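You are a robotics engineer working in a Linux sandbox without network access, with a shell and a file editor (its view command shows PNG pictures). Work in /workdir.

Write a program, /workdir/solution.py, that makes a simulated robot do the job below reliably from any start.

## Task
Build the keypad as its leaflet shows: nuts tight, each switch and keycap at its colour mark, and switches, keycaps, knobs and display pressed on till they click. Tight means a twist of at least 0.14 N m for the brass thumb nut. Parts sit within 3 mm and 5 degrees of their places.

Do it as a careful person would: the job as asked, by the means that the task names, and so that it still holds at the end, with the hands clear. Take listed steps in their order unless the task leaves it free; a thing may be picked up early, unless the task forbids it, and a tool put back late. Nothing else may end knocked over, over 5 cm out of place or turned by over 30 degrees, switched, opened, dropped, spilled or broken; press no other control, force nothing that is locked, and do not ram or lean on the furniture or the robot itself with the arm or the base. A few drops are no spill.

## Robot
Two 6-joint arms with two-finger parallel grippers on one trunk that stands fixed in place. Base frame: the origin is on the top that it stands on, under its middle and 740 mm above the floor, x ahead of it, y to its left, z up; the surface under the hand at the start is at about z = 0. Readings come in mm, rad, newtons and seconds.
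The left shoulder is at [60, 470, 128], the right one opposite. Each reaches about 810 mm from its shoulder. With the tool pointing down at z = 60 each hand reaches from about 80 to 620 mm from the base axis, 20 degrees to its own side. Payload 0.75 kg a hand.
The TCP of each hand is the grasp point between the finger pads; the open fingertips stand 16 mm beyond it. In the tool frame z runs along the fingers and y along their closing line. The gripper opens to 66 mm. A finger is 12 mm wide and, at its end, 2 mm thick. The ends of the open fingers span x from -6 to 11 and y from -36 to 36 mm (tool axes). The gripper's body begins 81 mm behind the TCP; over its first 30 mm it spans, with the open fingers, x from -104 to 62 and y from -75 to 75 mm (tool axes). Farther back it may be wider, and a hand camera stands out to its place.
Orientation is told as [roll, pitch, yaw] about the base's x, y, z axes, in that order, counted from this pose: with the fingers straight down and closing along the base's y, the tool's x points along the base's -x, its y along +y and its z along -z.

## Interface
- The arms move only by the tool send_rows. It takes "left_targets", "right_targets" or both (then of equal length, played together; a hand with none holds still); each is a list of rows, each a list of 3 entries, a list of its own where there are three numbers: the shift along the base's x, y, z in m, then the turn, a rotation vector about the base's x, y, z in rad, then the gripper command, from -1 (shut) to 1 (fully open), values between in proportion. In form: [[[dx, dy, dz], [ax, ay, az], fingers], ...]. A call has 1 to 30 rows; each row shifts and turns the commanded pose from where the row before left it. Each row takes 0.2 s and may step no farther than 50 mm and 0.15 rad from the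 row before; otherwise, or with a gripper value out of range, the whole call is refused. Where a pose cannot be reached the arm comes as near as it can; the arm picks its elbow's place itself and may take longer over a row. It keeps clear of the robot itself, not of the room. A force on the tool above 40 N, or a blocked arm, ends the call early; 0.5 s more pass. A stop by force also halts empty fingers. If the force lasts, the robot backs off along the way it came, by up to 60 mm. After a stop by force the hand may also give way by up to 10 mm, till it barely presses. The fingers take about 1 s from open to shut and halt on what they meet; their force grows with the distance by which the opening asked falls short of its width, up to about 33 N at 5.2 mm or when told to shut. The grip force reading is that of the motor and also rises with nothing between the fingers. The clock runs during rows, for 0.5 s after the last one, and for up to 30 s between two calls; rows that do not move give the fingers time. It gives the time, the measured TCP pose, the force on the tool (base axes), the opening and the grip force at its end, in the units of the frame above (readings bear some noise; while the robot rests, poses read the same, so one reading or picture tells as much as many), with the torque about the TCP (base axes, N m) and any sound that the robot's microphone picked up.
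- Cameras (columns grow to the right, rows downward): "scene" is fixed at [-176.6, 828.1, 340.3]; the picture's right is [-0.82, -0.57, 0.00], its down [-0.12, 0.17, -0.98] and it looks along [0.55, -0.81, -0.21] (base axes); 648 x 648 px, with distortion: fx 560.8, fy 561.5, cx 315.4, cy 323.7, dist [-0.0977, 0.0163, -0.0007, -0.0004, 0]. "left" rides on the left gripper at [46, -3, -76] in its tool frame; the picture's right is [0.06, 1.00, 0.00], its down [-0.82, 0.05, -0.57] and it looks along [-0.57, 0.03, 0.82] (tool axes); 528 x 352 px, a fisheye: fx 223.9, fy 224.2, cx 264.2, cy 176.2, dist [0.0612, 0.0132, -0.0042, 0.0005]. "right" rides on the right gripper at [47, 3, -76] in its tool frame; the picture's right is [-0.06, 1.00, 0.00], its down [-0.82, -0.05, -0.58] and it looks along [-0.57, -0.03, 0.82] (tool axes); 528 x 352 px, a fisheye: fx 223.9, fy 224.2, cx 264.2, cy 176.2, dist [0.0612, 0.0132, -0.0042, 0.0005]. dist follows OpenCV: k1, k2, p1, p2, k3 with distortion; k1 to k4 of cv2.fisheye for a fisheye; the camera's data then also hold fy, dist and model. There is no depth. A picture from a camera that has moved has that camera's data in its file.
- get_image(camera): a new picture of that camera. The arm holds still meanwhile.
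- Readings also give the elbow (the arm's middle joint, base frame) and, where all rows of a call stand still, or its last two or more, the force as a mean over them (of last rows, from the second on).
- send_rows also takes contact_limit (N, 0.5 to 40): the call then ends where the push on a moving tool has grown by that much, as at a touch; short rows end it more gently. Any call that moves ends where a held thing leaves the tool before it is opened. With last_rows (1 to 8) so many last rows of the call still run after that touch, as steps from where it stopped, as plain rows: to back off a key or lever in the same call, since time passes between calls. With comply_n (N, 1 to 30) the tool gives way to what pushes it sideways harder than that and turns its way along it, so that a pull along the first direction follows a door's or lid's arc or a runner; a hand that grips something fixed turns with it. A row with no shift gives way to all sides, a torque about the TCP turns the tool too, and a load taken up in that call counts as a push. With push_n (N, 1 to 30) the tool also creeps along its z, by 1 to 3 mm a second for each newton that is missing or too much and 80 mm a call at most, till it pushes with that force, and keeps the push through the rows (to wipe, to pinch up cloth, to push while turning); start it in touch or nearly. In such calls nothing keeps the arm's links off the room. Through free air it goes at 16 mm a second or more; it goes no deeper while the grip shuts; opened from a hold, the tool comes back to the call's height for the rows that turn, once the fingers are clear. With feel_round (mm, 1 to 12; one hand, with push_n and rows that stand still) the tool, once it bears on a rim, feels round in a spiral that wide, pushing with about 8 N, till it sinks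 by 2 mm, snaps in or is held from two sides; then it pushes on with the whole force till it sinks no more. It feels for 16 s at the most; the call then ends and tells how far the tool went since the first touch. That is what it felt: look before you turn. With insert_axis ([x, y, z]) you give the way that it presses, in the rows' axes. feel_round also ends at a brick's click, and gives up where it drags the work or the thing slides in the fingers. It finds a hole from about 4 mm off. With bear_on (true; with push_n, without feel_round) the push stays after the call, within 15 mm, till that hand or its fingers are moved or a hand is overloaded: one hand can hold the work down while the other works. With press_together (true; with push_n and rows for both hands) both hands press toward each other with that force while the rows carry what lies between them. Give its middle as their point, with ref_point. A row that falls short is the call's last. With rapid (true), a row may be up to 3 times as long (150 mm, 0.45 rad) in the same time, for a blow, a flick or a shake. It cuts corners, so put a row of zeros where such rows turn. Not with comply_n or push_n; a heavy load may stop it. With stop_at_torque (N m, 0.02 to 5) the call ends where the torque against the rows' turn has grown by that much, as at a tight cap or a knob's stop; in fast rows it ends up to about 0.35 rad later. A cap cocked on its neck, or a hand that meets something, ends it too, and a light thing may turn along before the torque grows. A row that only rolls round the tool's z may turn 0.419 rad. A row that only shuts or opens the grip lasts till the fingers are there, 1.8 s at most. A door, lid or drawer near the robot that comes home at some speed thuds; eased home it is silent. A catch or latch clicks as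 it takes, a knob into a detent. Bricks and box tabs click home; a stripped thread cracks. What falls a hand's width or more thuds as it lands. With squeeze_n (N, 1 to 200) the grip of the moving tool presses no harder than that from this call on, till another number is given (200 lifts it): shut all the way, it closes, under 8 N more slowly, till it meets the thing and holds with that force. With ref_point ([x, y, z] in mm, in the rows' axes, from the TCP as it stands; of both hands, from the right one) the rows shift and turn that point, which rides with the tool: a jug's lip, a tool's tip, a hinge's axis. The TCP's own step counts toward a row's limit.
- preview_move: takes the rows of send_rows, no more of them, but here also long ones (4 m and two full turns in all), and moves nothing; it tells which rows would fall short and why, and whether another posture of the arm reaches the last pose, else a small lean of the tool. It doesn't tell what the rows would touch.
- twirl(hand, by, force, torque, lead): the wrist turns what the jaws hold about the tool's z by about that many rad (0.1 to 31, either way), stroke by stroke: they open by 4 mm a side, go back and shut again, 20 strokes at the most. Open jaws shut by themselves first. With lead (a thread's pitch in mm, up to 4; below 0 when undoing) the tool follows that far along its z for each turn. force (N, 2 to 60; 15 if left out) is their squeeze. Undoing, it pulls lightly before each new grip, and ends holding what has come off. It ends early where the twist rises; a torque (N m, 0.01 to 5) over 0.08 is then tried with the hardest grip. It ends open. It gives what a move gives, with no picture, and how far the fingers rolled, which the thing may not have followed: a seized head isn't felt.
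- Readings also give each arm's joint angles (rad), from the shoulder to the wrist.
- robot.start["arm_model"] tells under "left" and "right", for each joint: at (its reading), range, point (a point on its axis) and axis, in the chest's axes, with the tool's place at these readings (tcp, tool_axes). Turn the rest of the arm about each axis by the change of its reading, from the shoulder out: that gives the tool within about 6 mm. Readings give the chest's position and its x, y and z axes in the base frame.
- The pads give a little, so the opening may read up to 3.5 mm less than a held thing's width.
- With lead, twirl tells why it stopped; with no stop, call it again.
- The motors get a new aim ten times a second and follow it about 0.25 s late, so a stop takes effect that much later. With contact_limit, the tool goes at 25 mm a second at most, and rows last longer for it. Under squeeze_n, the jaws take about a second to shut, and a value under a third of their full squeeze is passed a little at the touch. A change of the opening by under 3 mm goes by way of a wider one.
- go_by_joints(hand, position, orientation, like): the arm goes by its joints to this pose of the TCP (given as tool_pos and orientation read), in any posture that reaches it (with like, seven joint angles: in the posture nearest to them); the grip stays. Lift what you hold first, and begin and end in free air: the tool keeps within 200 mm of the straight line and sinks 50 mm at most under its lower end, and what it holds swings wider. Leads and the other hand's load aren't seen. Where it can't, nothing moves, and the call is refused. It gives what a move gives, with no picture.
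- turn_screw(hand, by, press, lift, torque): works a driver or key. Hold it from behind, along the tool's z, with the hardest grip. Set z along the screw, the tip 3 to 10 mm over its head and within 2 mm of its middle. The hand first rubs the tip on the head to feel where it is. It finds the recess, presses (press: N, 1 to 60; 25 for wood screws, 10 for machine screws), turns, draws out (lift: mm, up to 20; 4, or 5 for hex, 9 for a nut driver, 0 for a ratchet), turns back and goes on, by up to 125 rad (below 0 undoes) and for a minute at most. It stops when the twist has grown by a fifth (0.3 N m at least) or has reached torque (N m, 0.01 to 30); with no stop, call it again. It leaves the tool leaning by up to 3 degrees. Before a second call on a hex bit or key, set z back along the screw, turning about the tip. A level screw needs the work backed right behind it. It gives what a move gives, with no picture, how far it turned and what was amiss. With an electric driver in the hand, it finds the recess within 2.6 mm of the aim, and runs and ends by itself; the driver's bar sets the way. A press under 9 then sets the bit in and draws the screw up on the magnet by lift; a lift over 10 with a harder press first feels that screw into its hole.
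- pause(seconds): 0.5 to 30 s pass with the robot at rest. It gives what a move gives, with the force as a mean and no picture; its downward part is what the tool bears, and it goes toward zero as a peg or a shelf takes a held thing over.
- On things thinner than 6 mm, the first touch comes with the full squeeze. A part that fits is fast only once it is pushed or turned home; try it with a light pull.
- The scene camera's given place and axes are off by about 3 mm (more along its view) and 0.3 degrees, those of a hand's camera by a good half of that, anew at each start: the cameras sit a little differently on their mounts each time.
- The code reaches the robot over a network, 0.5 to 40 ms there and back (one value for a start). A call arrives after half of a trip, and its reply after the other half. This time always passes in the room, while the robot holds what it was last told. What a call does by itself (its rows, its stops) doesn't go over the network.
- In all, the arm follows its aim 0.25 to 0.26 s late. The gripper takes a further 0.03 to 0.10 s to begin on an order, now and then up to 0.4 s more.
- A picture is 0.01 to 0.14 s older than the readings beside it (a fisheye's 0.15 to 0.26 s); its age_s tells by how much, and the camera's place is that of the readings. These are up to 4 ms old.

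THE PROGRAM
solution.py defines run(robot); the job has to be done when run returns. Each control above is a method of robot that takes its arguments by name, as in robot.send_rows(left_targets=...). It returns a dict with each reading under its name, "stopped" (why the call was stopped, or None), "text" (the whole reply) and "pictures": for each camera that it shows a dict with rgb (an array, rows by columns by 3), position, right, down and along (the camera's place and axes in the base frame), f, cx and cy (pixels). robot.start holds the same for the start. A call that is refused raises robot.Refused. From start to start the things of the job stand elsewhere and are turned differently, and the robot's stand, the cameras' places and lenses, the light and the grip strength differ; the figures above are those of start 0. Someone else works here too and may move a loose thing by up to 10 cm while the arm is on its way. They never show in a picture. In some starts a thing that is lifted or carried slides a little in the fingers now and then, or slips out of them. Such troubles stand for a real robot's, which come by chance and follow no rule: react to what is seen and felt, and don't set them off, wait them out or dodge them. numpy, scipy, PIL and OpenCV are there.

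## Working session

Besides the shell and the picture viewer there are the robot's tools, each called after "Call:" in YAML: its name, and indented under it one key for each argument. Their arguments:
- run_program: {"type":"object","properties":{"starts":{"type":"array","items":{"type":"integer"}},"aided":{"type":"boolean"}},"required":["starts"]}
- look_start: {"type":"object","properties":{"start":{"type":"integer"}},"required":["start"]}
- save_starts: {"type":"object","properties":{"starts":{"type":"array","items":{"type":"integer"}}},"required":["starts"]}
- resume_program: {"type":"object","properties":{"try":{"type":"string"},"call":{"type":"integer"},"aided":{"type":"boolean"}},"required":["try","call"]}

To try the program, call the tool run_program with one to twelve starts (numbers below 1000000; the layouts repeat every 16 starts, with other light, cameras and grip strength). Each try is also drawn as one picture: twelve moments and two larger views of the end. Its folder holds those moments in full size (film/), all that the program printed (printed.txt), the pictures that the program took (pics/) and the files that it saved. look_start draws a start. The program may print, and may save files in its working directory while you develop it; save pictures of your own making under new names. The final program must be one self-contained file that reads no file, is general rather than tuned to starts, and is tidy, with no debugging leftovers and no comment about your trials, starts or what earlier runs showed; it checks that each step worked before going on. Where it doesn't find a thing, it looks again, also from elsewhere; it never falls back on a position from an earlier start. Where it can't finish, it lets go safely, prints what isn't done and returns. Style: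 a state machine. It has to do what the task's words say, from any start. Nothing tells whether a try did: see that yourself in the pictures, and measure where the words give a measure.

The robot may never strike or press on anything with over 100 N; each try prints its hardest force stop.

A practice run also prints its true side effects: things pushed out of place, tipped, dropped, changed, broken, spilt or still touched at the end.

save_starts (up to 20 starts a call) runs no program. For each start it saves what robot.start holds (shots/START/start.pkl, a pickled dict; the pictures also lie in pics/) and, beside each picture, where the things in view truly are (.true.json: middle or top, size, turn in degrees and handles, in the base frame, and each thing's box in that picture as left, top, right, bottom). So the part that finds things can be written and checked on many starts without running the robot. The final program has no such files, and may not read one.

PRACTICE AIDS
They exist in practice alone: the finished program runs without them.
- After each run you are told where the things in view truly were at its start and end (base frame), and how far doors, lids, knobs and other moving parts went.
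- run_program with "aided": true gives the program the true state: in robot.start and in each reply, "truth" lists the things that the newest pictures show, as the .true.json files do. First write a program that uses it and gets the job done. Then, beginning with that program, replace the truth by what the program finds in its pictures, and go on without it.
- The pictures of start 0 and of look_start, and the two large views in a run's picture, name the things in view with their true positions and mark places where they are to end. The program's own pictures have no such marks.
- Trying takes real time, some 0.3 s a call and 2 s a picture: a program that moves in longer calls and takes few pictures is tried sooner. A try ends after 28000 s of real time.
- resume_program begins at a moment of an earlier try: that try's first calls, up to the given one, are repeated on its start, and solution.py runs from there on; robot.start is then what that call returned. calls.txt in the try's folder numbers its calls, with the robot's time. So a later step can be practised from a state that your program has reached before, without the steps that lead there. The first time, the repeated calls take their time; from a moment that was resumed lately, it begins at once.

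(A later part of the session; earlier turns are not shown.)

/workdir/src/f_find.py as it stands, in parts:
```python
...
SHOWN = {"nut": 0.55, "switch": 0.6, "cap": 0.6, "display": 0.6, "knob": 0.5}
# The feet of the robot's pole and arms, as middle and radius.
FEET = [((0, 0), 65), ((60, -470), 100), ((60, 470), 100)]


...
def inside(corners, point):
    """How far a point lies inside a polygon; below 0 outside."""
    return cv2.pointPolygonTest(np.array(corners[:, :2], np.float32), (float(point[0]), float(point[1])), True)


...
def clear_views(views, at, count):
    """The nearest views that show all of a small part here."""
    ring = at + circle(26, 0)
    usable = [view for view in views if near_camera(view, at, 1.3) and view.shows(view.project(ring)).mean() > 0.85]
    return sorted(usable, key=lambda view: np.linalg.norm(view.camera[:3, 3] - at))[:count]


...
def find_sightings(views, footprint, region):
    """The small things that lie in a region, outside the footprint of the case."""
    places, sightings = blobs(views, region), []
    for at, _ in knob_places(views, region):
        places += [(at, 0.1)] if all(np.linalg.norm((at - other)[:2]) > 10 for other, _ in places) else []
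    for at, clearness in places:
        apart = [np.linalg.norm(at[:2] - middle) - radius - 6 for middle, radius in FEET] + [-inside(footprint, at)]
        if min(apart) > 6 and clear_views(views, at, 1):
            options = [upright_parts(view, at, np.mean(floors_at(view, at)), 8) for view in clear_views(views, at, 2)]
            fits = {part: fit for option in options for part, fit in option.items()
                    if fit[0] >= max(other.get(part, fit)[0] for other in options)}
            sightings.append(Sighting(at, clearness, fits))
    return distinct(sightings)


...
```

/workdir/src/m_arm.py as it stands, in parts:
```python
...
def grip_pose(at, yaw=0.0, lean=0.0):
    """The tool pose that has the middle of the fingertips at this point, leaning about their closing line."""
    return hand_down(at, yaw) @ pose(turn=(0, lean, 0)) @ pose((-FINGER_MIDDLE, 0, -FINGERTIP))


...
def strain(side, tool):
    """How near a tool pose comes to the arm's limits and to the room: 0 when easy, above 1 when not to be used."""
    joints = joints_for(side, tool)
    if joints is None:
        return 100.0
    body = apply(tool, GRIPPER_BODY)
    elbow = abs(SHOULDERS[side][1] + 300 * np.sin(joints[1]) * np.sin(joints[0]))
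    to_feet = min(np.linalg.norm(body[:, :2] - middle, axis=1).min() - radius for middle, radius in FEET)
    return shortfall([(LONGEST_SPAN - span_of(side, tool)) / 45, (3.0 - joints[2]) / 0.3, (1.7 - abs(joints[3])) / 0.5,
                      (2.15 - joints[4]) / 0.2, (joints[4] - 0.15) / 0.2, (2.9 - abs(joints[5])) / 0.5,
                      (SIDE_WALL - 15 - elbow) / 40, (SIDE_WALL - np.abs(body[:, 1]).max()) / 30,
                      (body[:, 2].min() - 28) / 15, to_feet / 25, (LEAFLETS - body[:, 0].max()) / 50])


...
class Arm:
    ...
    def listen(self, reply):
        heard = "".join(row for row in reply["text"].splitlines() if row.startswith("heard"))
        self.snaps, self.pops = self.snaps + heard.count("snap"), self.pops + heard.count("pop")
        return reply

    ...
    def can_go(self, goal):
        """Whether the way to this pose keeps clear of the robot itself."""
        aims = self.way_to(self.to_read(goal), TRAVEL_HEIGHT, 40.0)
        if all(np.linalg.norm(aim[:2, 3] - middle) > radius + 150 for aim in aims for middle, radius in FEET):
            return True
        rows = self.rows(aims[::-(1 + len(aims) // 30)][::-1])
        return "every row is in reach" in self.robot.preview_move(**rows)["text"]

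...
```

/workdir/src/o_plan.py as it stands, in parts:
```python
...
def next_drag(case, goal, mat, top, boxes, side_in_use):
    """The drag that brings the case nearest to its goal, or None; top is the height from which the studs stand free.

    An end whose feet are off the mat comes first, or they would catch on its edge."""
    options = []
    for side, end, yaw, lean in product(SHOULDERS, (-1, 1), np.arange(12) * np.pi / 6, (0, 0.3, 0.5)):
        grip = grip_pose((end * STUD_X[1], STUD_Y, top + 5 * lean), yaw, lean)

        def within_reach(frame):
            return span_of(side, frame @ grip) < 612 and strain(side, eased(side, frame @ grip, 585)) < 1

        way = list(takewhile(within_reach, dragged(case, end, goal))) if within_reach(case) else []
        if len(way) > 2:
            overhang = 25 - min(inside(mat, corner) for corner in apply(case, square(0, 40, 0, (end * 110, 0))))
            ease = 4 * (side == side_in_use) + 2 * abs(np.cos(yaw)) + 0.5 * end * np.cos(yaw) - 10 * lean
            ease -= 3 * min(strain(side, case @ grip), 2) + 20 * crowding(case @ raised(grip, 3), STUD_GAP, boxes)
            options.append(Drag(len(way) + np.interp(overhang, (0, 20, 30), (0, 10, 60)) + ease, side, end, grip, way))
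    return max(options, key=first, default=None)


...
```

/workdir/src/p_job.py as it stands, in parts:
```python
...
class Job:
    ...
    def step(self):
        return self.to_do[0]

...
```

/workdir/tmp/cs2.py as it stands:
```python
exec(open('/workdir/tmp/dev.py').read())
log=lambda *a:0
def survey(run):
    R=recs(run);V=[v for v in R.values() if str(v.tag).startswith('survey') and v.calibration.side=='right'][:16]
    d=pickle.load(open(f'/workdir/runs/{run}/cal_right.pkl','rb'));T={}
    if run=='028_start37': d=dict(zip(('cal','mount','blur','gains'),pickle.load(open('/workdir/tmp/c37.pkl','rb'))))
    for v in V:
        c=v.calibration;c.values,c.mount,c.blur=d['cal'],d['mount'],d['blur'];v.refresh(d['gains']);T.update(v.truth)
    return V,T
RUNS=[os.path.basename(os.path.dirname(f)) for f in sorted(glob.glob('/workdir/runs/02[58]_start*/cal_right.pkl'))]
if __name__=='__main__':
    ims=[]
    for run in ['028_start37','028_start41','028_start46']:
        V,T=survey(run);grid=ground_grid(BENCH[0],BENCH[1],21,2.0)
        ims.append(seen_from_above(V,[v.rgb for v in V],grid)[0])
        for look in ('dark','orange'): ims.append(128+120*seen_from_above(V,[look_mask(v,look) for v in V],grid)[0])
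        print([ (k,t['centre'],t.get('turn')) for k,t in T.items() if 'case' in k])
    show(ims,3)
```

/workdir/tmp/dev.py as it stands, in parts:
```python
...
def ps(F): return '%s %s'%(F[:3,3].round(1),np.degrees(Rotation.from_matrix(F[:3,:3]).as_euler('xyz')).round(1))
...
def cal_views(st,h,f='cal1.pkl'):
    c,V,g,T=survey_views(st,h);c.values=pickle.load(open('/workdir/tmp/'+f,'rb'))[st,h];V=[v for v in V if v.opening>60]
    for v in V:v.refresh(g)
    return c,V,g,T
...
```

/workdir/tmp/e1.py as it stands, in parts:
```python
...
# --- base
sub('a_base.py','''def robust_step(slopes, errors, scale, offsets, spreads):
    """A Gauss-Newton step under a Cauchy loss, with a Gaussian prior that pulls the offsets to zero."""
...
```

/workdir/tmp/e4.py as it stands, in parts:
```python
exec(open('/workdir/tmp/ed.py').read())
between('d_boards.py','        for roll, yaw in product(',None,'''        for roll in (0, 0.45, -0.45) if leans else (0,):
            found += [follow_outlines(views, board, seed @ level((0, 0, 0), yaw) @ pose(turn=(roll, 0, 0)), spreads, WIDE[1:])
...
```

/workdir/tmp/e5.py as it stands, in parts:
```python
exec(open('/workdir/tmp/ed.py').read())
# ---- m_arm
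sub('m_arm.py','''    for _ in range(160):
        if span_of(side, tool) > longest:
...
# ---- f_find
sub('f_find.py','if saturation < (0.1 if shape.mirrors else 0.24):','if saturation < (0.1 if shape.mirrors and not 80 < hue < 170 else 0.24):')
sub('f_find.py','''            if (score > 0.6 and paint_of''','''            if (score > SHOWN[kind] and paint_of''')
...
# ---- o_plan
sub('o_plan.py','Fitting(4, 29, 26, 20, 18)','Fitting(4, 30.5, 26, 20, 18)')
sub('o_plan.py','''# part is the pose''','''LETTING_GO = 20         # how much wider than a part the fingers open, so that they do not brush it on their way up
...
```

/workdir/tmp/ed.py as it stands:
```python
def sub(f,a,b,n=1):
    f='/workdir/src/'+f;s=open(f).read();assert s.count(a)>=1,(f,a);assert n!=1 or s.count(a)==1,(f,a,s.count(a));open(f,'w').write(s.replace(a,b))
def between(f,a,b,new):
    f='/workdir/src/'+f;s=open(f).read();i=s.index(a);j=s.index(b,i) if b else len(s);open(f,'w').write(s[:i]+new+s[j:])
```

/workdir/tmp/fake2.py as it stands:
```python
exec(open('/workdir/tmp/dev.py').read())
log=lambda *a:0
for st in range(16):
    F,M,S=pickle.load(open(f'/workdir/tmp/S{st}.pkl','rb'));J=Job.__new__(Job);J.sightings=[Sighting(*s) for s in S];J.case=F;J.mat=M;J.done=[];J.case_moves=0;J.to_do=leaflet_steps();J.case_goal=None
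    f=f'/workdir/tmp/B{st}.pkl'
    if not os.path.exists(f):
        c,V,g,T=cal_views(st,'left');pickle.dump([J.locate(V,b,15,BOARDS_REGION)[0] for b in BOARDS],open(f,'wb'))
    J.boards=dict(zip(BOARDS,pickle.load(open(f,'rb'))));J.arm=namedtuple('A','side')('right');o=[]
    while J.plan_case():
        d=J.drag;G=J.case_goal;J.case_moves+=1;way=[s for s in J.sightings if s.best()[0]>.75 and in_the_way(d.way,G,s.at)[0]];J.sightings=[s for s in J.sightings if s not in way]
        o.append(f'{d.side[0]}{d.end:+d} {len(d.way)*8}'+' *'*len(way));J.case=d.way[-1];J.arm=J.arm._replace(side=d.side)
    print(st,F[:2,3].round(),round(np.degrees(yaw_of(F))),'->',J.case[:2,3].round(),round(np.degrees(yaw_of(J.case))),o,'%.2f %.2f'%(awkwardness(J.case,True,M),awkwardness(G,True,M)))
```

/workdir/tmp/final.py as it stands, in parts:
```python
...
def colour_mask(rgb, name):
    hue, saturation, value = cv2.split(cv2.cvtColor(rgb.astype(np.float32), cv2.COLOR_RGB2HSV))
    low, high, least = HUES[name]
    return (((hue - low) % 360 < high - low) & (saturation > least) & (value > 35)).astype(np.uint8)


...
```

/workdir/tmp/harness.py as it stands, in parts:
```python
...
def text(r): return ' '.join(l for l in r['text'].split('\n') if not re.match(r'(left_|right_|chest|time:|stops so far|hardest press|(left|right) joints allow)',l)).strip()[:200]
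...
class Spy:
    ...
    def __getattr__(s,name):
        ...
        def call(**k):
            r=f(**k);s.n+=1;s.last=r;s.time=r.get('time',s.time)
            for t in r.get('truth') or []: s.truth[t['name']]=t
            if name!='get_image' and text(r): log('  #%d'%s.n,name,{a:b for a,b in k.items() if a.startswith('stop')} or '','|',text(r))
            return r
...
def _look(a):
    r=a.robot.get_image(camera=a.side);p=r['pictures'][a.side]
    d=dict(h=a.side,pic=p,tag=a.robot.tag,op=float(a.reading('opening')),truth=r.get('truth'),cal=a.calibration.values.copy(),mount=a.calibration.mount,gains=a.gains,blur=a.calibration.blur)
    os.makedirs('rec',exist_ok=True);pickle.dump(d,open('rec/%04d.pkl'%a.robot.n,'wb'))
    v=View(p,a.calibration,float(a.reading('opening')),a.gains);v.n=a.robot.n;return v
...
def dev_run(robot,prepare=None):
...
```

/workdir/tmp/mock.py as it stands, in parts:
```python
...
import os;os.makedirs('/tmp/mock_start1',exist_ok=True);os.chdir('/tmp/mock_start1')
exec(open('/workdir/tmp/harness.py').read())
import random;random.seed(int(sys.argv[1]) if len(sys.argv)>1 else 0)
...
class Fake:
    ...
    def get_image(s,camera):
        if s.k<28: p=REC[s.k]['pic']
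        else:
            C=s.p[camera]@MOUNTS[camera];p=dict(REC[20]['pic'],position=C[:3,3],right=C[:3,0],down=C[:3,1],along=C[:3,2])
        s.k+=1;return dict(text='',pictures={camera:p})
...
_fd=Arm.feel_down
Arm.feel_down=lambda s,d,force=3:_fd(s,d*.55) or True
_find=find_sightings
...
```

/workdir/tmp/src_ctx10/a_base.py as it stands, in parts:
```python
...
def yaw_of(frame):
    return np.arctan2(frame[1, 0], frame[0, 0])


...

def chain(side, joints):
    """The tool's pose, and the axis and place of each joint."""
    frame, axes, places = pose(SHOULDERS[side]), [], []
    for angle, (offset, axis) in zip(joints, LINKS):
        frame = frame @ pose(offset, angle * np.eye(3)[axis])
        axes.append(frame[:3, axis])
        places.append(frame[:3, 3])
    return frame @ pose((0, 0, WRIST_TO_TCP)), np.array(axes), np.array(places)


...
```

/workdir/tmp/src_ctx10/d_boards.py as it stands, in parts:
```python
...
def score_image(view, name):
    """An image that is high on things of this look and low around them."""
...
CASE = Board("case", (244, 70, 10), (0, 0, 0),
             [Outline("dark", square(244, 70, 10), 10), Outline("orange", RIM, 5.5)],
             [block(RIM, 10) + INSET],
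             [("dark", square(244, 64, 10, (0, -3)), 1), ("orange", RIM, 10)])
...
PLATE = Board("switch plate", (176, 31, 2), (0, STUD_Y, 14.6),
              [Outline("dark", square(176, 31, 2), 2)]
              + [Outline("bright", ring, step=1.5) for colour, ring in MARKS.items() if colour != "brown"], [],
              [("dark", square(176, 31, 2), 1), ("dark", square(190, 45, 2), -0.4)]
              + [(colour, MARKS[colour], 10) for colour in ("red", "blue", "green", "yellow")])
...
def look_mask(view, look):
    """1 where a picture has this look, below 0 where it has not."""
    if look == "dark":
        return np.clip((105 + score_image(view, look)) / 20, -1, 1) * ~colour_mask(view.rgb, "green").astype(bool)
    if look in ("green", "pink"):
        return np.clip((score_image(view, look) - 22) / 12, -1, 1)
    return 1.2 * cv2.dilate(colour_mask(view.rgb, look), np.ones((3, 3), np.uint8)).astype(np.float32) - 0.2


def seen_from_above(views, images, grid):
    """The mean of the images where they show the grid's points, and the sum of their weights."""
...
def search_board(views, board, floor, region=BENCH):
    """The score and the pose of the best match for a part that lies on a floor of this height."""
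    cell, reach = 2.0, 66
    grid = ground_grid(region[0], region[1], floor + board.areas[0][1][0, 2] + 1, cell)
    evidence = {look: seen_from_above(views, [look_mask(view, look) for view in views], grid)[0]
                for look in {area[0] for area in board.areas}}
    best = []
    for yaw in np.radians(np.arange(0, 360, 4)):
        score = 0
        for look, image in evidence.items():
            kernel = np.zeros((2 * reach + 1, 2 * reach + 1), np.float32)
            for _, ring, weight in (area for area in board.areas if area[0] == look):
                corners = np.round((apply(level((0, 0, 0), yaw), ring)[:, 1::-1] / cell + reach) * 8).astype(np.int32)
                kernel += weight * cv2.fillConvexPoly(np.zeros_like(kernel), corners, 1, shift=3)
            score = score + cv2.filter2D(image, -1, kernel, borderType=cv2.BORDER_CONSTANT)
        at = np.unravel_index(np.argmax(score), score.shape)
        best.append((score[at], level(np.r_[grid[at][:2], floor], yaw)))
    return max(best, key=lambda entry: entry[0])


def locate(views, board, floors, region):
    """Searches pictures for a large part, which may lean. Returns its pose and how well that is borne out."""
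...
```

View /workdir/tmp/a.png

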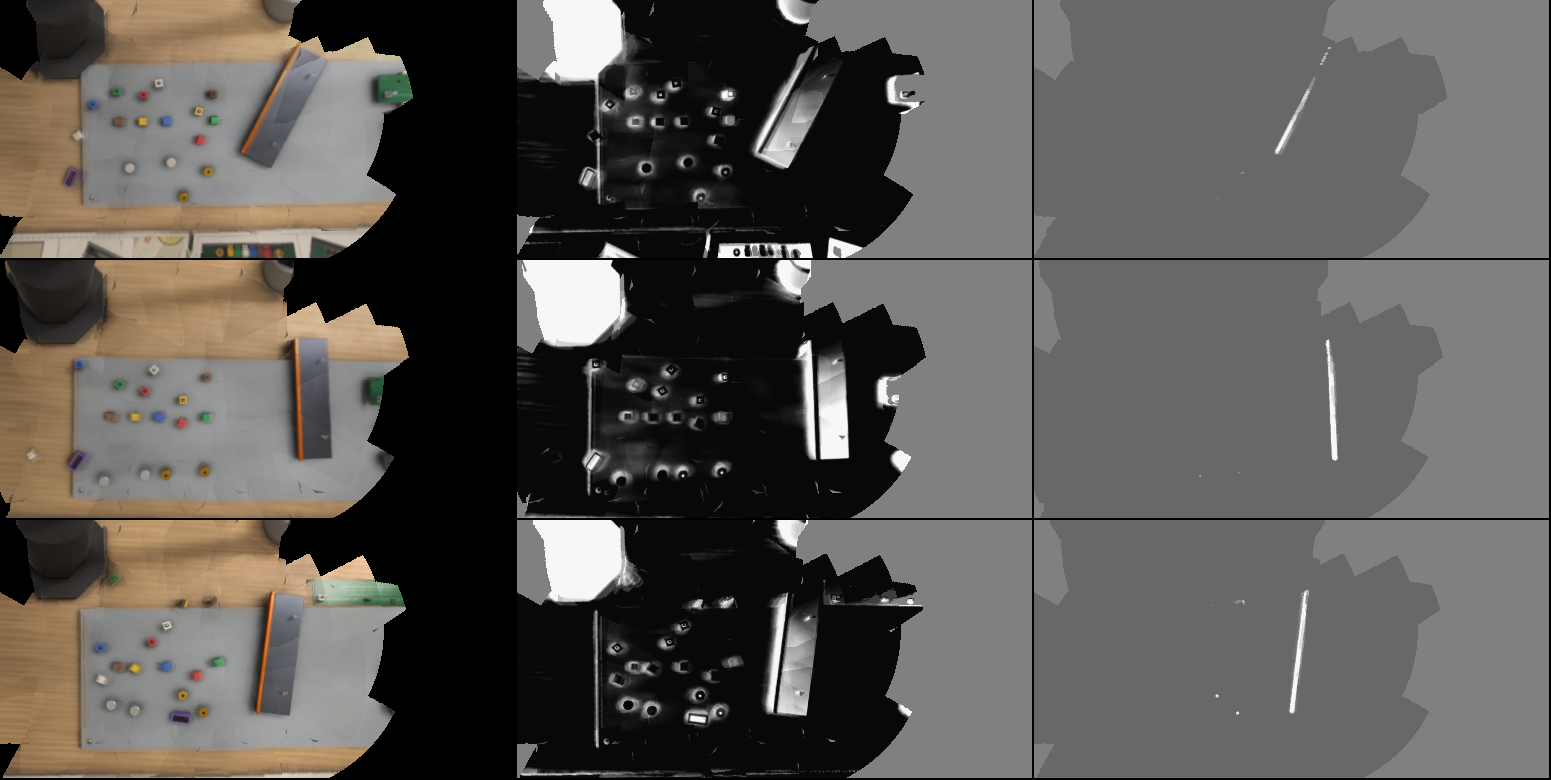

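```bash
cd /workdir; cat > tmp/e6.py <<'EOF'
exec(open('/workdir/tmp/ed.py').read())
sub('d_boards.py','''    if look == "dark":
        return np.clip((105 + score_image(view, look)) / 20, -1, 1) * ~colour_mask(view.rgb, "green").astype(bool)
''','''    if look == "dark":
        bluish_gloss = (view.rgb[..., 2] - view.rgb[..., 0] - 14) / 6
        dark = np.maximum((105 + score_image(view, look)) / 20, bluish_gloss)
        return np.clip(dark, -1, 1) * (1 - colour_mask(view.rgb, "green"))
    if look == "orange":
        return np.clip((score_image(view, look) - 85) / 20, -0.2, 1)
''')
sub('d_boards.py','''    evidence = {look: seen_from_above(views, [look_mask(view, look) for view in views], grid)[0]
                for look in {area[0] for area in board.areas}}
''','''    evidence = {look: seen_from_above(views, [look_mask(view, look) for view in views], grid)[0]
                for look in {area[0] for area in board.areas}}
    for image in evidence.values():
        image[beside_feet(grid) < 15] = -1
''')
sub('f_find.py','''# The feet of the robot's pole and arms, as middle and radius.
FEET = [((0, 0), 65), ((60, -470), 100), ((60, 470), 100)]
''','')
sub('a_base.py','''LINKS = ''','''FEET = [((0, 0), 65), ((60, -470), 100), ((60, 470), 100)]      # of the robot's pole and arms, as middle and radius
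LINKS = ''')
sub('a_base.py','''def chain(side, joints):''','''def beside_feet(points):
    """How far points lie from the robot's feet, seen from above."""
    return np.min([np.linalg.norm(points[..., :2] - middle, axis=-1) - radius for middle, radius in FEET], axis=0)


def chain(side, joints):''')
sub('f_find.py','''        apart = [np.linalg.norm(at[:2] - middle) - radius - 6 for middle, radius in FEET] + [-inside(footprint, at)]
        if min(apart) > 6 and clear_views(views, at, 1):''','''        if beside_feet(at) > 12 and inside(footprint, at) < -6 and clear_views(views, at, 1):''')
sub('m_arm.py','''    to_feet = min(np.linalg.norm(body[:, :2] - middle, axis=1).min() - radius for middle, radius in FEET)
''','')
sub('m_arm.py','to_feet / 25','beside_feet(body).min() / 25')
sub('m_arm.py','if all(np.linalg.norm(aim[:2, 3] - middle) > radius + 150 for aim in aims for middle, radius in FEET):','if beside_feet(np.array(aims)[:, :3, 3]).min() > 150:')
EOF
python3 tmp/e6.py; cat > tmp/cs3.py <<'EOF'
__name__='x';exec(open('/workdir/tmp/cs2.py').read())
k=int(sys.argv[1])
for run in RUNS[k::2]:
    V,T=survey(run);t=[t for n,t in T.items() if 'case' in n][0];s,F=search_board(V,CASE,10);F2,sh=locate(V,CASE,[10],BENCH)
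    print(run,t['centre'],'seed %.0f'%s,F[:2,3],round(np.degrees(yaw_of(F))),ps(F2),sh)
for st in range(16)[k::2]:
    c,V,g,T=cal_views(st,'right');t=[t for n,t in T.items() if 'case' in n][0];s,F=search_board(V,CASE,10);F2,sh=locate(V,CASE,[10],BENCH)
    print(st,t['centre'],'seed %.0f'%s,F[:2,3],round(np.degrees(yaw_of(F))),ps(F2),sh)
    c,V,g,T=cal_views(st,'left');t=[t for n,t in T.items() if 'plate' in n][0];F2,sh=locate(V,PLATE,BOARD_FLOORS[:2],BOARDS_REGION)
    print('    plate',t['centre'],ps(F2),sh)
EOF
python3 tmp/cs3.py 0 > tmp/o0 & python3 tmp/cs3.py 1 > tmp/o1; wait; cat tmp/o0 tmp/o1
```

```text
025_start16 [257.0, 10.0, 20.0] seed 3761 [252.   8.] -88 [252.4   8.   12. ] [  0.6   0.5 -90. ] [0.87 0.66]
025_start18 [275.0, 1.0, 20.0] seed 3985 [270.   2.] -88 [269.6   0.2  14.3] [  0.7   0.5 -87.9] [0.83 0.69]
025_start20 [288.0, 9.0, 19.0] seed 3643 [296.   8.] -4 [292.4   3.3  12.9] [ 0.8  0.2 -4.5] [0.75 0.81]
025_start23 [257.0, 10.0, 20.0] seed 3942 [266.   2.] -88 [265.4   6.4  10.5] [  1.1  -0.  -90.2] [0.89 0.77]
025_start27 [402.0, -40.0, 20.0] seed 5272 [396. -40.] -152 [401.7 -37.8   7.3] [   1.9   -0.8 -150.3] [0.86 0.66]
025_start29 [204.0, -45.0, 19.0] seed 2467 [212. -46.] 180 [211.  -47.3   9.1] [   1.6    0.7 -179.7] [0.7  0.62]
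028_start32 [257.0, 10.0, 20.0] seed 3623 [254.   4.] -88 [254.1   6.8  10.2] [  1.1   0.1 -90.1] [0.82 0.64]
028_start35 [427.0, 59.0, 20.0] seed 5127 [426.  60.] -76 [422.3  62.    9.9] [ -0.2  -0.3 -77.2] [0.98 0.87]
028_start37 [231.0, -15.0, 20.0] seed 1141 [228. -14.] 152 [222.  -12.9  11.8] [  1.3   0.2 152.3] [0.67 0.77]
028_start40 [411.0, 25.0, 20.0] seed 5810 [406.  22.] 92 [404.   25.3   9.1] [ 1.7  0.4 91.4] [0.93 0.83]
028_start43 [402.0, -40.0, 20.0] seed 4792 [396. -40.] -152 [400.2 -38.1   8.8] [   1.5   -0.3 -150.2] [0.84 0.91]
028_start46 [282.0, -21.0, 19.0] seed 3625 [278. -18.] 172 [276.8 -19.1   8. ] [  1.2   0.4 172.7] [0.79 0.85]
0 [257.0, 10.0, 20.0] seed 3523 [254.   2.] -88 [252.8   2.3  11.8] [  0.7   0.7 -89.8] [0.79 0.38]
    plate [392.0, 290.0, 21.0] [387.3 285.3  20.1] [ -0.5   0.3 -90.4] [0.74 0.75]
2 [275.0, 1.0, 20.0] seed 5213 [272.  -2.] -88 [270.8  -0.5  11.2] [  0.6   0.1 -88.1] [0.84 0.75]
    plate [401.0, 286.0, 21.0] [399.4 292.   20.2] [  0.3   0.  -87.5] [0.77 0.56]
4 [288.0, 9.0, 19.0] seed 4117 [292.   8.] -4 [291.9   3.8  11.9] [ 0.3 -0.2 -5.4] [0.88 0.88]
    plate [423.0, 282.0, 21.0] [419.7 279.   20.4] [ -1.6   0.6 -92.3] [0.69 0.7 ]
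6 [363.0, 10.0, 20.0] seed 5447 [370.  10.] 4 [369.5   6.8  12.3] [ 0.7 -0.3  2.9] [0.87 0.84]
    plate [392.0, 290.0, 21.0] [393.  294.4  19.5] [ -1.5   0.2 -89.3] [0.7 0.7]
8 [411.0, 25.0, 20.0] seed 5588 [406.  22.] 92 [404.9  25.9   8.4] [ 1.2  0.4 91.5] [0.92 0.86]
    plate [392.0, 290.0, 21.0] [393.5 297.8  17.5] [ -1.   -0.3 -89. ] [0.77 0.73]
10 [287.0, 45.0, 20.0] seed 4222 [288.  52.] -8 [281.2  48.4  12.1] [ 1.1  0.1 -6.7] [0.8  0.82]
    plate [385.0, 289.0, 21.0] [383.5 280.   20.5] [ -0.5   0.2 -91.5] [0.71 0.75]
12 [374.0, 2.0, 20.0] seed 5445 [378.   2.] -12 [375.4  -1.8  12.5] [  0.6   0.1 -10.3] [0.83 0.82]
    plate [392.0, 290.0, 21.0] [396.  291.2  20.2] [ -0.3   0.1 -89.6] [0.68 0.73]
14 [282.0, -21.0, 19.0] seed 1317 [278. -18.] 172 [276.8 -20.4   9.8] [  1.7   0.  172.9] [0.75 0.8 ]
    plate [392.0, 290.0, 21.0] [390.8 298.   20.3] [ -1.1  -0.1 -88.9] [0.7  0.63]
025_start17 [347.0, -48.0, 20.0] seed 3882 [348. -36.] -4 [345.9 -36.   10.4] [ 0.6 -0.  -5.3] [0.82 0.64]
025_start19 [427.0, 59.0, 20.0] seed 5761 [430.  68.] -76 [424.3  64.1  13. ] [  0.5   0.3 -76.8] [0.99 0.74]
025_start21 [231.0, -15.0, 20.0] seed 2017 [232. -14.] 152 [223.1 -11.5  11.1] [  0.8   0.2 152.3] [0.66 0.77]
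025_start24 [411.0, 25.0, 20.0] seed 5242 [408.  14.] 92 [406.3  24.7   8.2] [ 1.5  0.6 91.4] [0.86 0.82]
025_start28 [374.0, 2.0, 20.0] seed 5458 [378.   4.] -12 [375.1  -0.9  13. ] [  0.9  -0.4 -10.7] [0.91 0.8 ]
025_start30 [282.0, -21.0, 19.0] seed 2990 [278. -18.] 172 [276.  -20.   11.1] [  1.    0.3 172.8] [0.82 0.93]
028_start34 [275.0, 1.0, 20.0] seed 5155 [270.  -2.] -88 [269.6  -1.5  11. ] [  1.    0.2 -88. ] [0.84 0.62]
028_start36 [288.0, 9.0, 19.0] seed 3901 [296.   2.] -4 [292.1   1.8   8.9] [ 0.2 -0.2 -5.6] [0.86 0.72]
028_start39 [257.0, 10.0, 20.0] seed 3973 [266.   2.] -92 [266.2   6.8   9.6] [  1.   -0.1 -90.3] [0.87 0.73]
028_start41 [276.0, 50.0, 19.0] seed 3521 [288.  48.] -176 [286.1  46.8   8.1] [   1.8    0.5 -178.1] [0.9  0.69]
028_start45 [204.0, -45.0, 19.0] seed 3903 [212. -44.] 180 [211.3 -45.1   7.5] [   1.5    0.7 -180. ] [0.76 0.72]
028_start47 [393.0, 55.0, 19.0] seed 5115 [410.  46.] 4 [411.6  45.5   8.7] [-0.1  0.6  5.5] [0.95 0.88]
1 [347.0, -48.0, 20.0] seed 5666 [346. -36.] -4 [346.1 -37.1   9.7] [ 0.1  0.  -5.2] [0.77 0.77]
    plate [394.0, 273.0, 21.0] [396.3 272.6  19.9] [  0.1   0.3 -90.1] [0.67 0.59]
3 [427.0, 59.0, 20.0] seed 4374 [428.  64.] -76 [422.5  64.1  11.8] [  0.2   0.1 -77. ] [0.99 0.72]
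    plate [392.0, 290.0, 21.0] [389.8 286.6  20.6] [ -0.1   0.3 -90.1] [0.74 0.56]
5 [231.0, -15.0, 20.0] seed 3027 [228. -12.] 152 [223.  -10.9  10.7] [  0.5   0.2 152.4] [0.82 0.82]
    plate [342.0, 290.0, 21.0] [344.5 284.9  19.7] [ -0.5   0.8 -90.9] [0.48 0.56]
7 [257.0, 10.0, 20.0] seed 3619 [268.   4.] -88 [267.2   7.6  10.2] [  0.6   0.1 -89.9] [0.79 0.69]
    plate [392.0, 290.0, 21.0] [391.6 298.2  20.4] [ -0.8   0.3 -88.7] [0.81 0.58]
9 [276.0, 50.0, 19.0] seed 3663 [288.  50.] -176 [287.2  47.8  10. ] [   1.4    0.7 -178. ] [0.89 0.91]
    plate [405.0, 280.0, 21.0] [399.3 288.   20.3] [ -1.3   0.5 -89.1] [0.73 0.58]
11 [402.0, -40.0, 20.0] seed 5230 [392. -40.] -152 [399.3 -37.3   9.1] [   1.5   -0.5 -150.1] [0.86 0.85]
    plate [410.0, 287.0, 21.0] [419.8 295.6  20. ] [ -2.5   0.3 -88.6] [0.75 0.58]
13 [204.0, -45.0, 19.0] seed 2841 [214. -46.] 180 [211.9 -45.4   7.8] [   1.2    0.8 -179.9] [0.69 0.74]
    plate [392.0, 290.0, 21.0] [393.2 295.   20.2] [ -1.1   0.3 -89.3] [0.81 0.7 ]
15 [393.0, 54.0, 19.0] seed 5308 [414.  54.] 4 [411.5  47.7  13.4] [0.1 0.3 5.6] [0.97 0.85]
    plate [381.0, 290.0, 21.0] [375.6 285.6  20.3] [ -1.4   0.4 -90.2] [0.72 0.65]
```

```bash
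cd /workdir; sed -i "s/o.append(f'{d.side\[0\]}{d.end:+d} {len(d.way)\*8}'/o.append(f'{d.side[0]}{d.end:+d} {len(d.way)*8} yaw{np.degrees(yaw_of(d.grip@hand_down((0,0,0)))):.0f} lean{tilt_of(d.grip@hand_down((0,0,0))):.1f} w{d.worth:.0f} in{inside(M,apply(J.case,(d.end*110,0,0))):.0f},{inside(M,apply(J.case,(-d.end*110,0,0))):.0f}'/" tmp/fake2.py; sed -i 's/Arm.feel_down=lambda s,d,force=3:/Arm.feel_down=lambda s,d,ease=1:/; s/if st.startswith(.press.) and random.random()<.04: text=.heard: snap./if st.startswith("press") and random.random()<.1: text="heard: snap"\n        if st.startswith("align") and random.random()<.02: text="heard: pop"/' tmp/mock.py; (time python3 tmp/fake2.py) > tmp/o0 2>&1 & (timeout 500 python3 tmp/mock.py 1 > tmp/o1 2>&1); wait; cat tmp/o0; tail -5 tmp/o1; grep -c . /tmp/mock_start1/log.txt; grep -A12 Traceback /tmp/mock_start1/log.txt | head -40; grep -E "^(DONE|TROUBLE|END)" /tmp/mock_start1/log.txt | cut -c1-100 | uniq -c | head -70
```

```text
0 [253.   2.] -90 -> [308. -15.] -34 ['r+1 144 yaw30 lean0.0 w24 in71,70 * *', 'r-1 64 yaw180 lean0.0 w13 in81,79'] 0.13 0.08
1 [346. -37.] -5 -> [309. -12.] -28 ['r-1 80 yaw180 lean0.0 w16 in49,31', 'r+1 32 yaw0 lean0.0 w10 in71,24'] 0.17 0.13
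2 [271.  -0.] -88 -> [318. -15.] -34 ['r+1 136 yaw30 lean0.0 w23 in70,70', 'r-1 72 yaw180 lean0.0 w14 in78,90'] 0.42 0.39
3 [423.  64.] -77 -> [308. -12.] -28 ['l-1 208 yaw0 lean0.0 w28 in80,32 * *', 'r+1 40 yaw0 lean0.0 w8 in63,30'] 0.05 0.08
4 [292.   4.] -5 -> [330.  -9.] -29 ['r-1 56 yaw180 lean0.0 w74 in-28,106', 'r+1 56 yaw0 lean0.0 w12 in66,15', 'r-1 24 yaw180 lean0.0 w17 in17,79'] 0.96 0.89
5 [228. -13.] 152 -> [276. -13.] 136 ['r+1 80 yaw0 lean0.0 w76 in3,101'] 0.00 0.00
6 [370.   7.] 3 -> [321.  -7.] -28 ['r+1 104 yaw180 lean0.3 w22 in12,68', 'r-1 40 yaw180 lean0.0 w20 in15,76'] 0.35 0.23
7 [267.   8.] -90 -> [318. -16.] -34 ['r+1 136 yaw30 lean0.0 w23 in71,71 * *', 'r-1 72 yaw180 lean0.0 w14 in82,83'] 0.32 0.27
8 [405.  26.] 92 -> [311.  -9.] 140 ['l+1 176 yaw180 lean0.0 w24 in74,68'] 0.01 0.00
9 [288.  48.] -178 -> [332.  -8.] 142 ['r+1 80 yaw0 lean0.0 w76 in-31,110', 'r-1 128 yaw30 lean0.5 w16 in40,40', 'r+1 40 yaw0 lean0.0 w19 in20,86'] 0.08 0.10
10 [281.  48.] -7 -> [295. -17.] -23 ['r-1 48 yaw180 lean0.0 w58 in0,80 * *', 'r+1 96 yaw0 lean0.0 w16 in59,20'] 0.20 0.02
11 [399. -37.] -150 -> [329.  -4.] 153 ['r-1 80 yaw0 lean0.3 w71 in4,100', 'r+1 160 yaw-30 lean0.0 w26 in45,58', 'r-1 48 yaw30 lean0.3 w8 in52,32'] 0.07 0.02
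12 [375.  -2.] -10 -> [309. -11.] -29 ['r+1 96 yaw180 lean0.0 w53 in3,80'] 0.17 0.15
13 [212. -45.] -180 -> [317. -13.] 147 ['r+1 160 yaw-150 lean0.0 w85 in-92,128'] 0.03 0.01
14 [277. -20.] 173 -> [316.  -2.] 157 ['r+1 72 yaw0 lean0.0 w76 in-14,92'] 0.00 0.00
15 [412.  48.] 5 -> [324.  -6.] -34 ['r+1 160 yaw-150 lean0.5 w78 in-28,110'] 0.53 0.23

real	1m10.771s
user	1m7.770s
sys	0m0.178s
trouble in press_part: the red switch did not go in
the red switch slipped out of the fingers
trouble in pick_part: the purple display has moved
trouble in press_part: the grey knob did not go in
the keypad is built
412
      1 DONE circuit board failures 0
      1 DONE damper failures 0
      1 DONE switch plate failures 0
      1 TROUBLE the right arm was stopped on its way: the held thing left the tool 
      1 DONE brass nut failures 2
      1 DONE brass nut failures 0
      3 TROUBLE the red switch did not go in 
      1 TROUBLE the right arm was stopped on its way: the held thing left the tool 
      2 TROUBLE the red switch did not go in 
      1 TROUBLE the right arm was stopped on its way: the held thing left the tool 
      1 TROUBLE the red switch did not go in 
      1 DONE red switch failures 8
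      1 DONE red cap failures 0
      1 TROUBLE the purple display has moved 
      1 DONE purple display failures 1
      1 TROUBLE the grey knob did not go in 
      1 DONE grey knob failures 1
      1 DONE grey knob failures 0
      1 END 945.3000000000583
```

```bash
cd /workdir; cat > tmp/e7.py <<'EOF'
exec(open('/workdir/tmp/ed.py').read())
sub('o_plan.py','np.arange(12) * np.pi / 6, (0, 0.3, 0.5)):\n        grip = grip_pose((end * STUD_X[1], STUD_Y, top + 5 * lean), yaw, lean)','np.arange(12) * np.pi / 6, (0, 0.3, -0.3, 0.5, -0.5)):\n        grip = grip_pose((end * STUD_X[1], STUD_Y, top + 5 * abs(lean)), yaw, lean)')
sub('o_plan.py','- 10 * lean','- 10 * abs(lean)')
EOF
python3 tmp/e7.py; sed -i 's/for st in range(16):/for st in map(int,sys.argv[1:]):/; s/lean{tilt_of(d.grip@hand_down((0,0,0))):.1f}/lean{turn_of(inverse(hand_down((0,0,0),yaw_of(d.grip@hand_down((0,0,0)))))@d.grip)[1]:.1f}/' tmp/fake2.py; python3 tmp/fake2.py 15 11 9 3 > tmp/o0 & python3 tmp/fake2.py 6 13 8 4 > tmp/o1; wait; cat tmp/o0 tmp/o1
cat > solution.py <<'EOF'
exec(open('/workdir/tmp/harness.py').read())
CAP=3000
def run(robot):
    choose=Job.choose_step
    def choose_step(J):
        if J.robot.time>CAP or J.step.failures>8 if J.to_do else 0: J.left_undone+=J.to_do[:99 if J.robot.time>CAP else 1];J.to_do=J.to_do[99 if J.robot.time>CAP else 1:]
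        return choose(J)
    Job.choose_step=choose_step
    dev_run(robot)
EOF
python3 - <<'EOF'
s=open('/workdir/tmp/harness.py').read()
s=s.replace("    r=a.robot.get_image(camera=a.side);p=","    r=a.listen(a.robot.get_image(camera=a.side));p=").replace("if name!='get_image' and text(r):","if (name!='get_image' or 'heard' in r['text']) and text(r):")
open('/workdir/tmp/harness.py','w').write(s)
EOF
```

```text
15 [412.  48.] 5 -> [324.  -6.] -34 ['r+1 160 yaw30 lean-0.5 w80 in-28,110'] 0.53 0.23
11 [399. -37.] -150 -> [329.  -4.] 153 ['r-1 80 yaw-150 lean-0.3 w72 in4,100', 'r+1 160 yaw-30 lean0.0 w26 in45,58', 'r-1 48 yaw-150 lean-0.3 w9 in52,32'] 0.07 0.02
9 [288.  48.] -178 -> [332.  -8.] 142 ['r+1 80 yaw0 lean0.0 w76 in-31,110', 'r-1 128 yaw-150 lean-0.5 w17 in40,40', 'r+1 40 yaw0 lean0.0 w19 in20,86'] 0.08 0.10
3 [423.  64.] -77 -> [308. -12.] -28 ['l-1 208 yaw0 lean0.0 w28 in80,32 * *', 'l+1 40 yaw0 lean-0.3 w8 in63,30'] 0.05 0.08
6 [370.   7.] 3 -> [321.  -7.] -28 ['r+1 104 yaw30 lean-0.3 w23 in12,68', 'r-1 40 yaw180 lean0.0 w20 in15,76'] 0.35 0.23
13 [212. -45.] -180 -> [317. -13.] 147 ['r+1 160 yaw-150 lean0.0 w85 in-92,128'] 0.03 0.01
8 [405.  26.] 92 -> [311.  -9.] 140 ['l+1 176 yaw180 lean0.0 w24 in74,68'] 0.01 0.00
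4 [292.   4.] -5 -> [330.  -9.] -29 ['r-1 56 yaw180 lean0.0 w74 in-28,106', 'r+1 56 yaw0 lean0.0 w12 in66,15', 'r-1 24 yaw180 lean0.0 w17 in17,79'] 0.96 0.89
```

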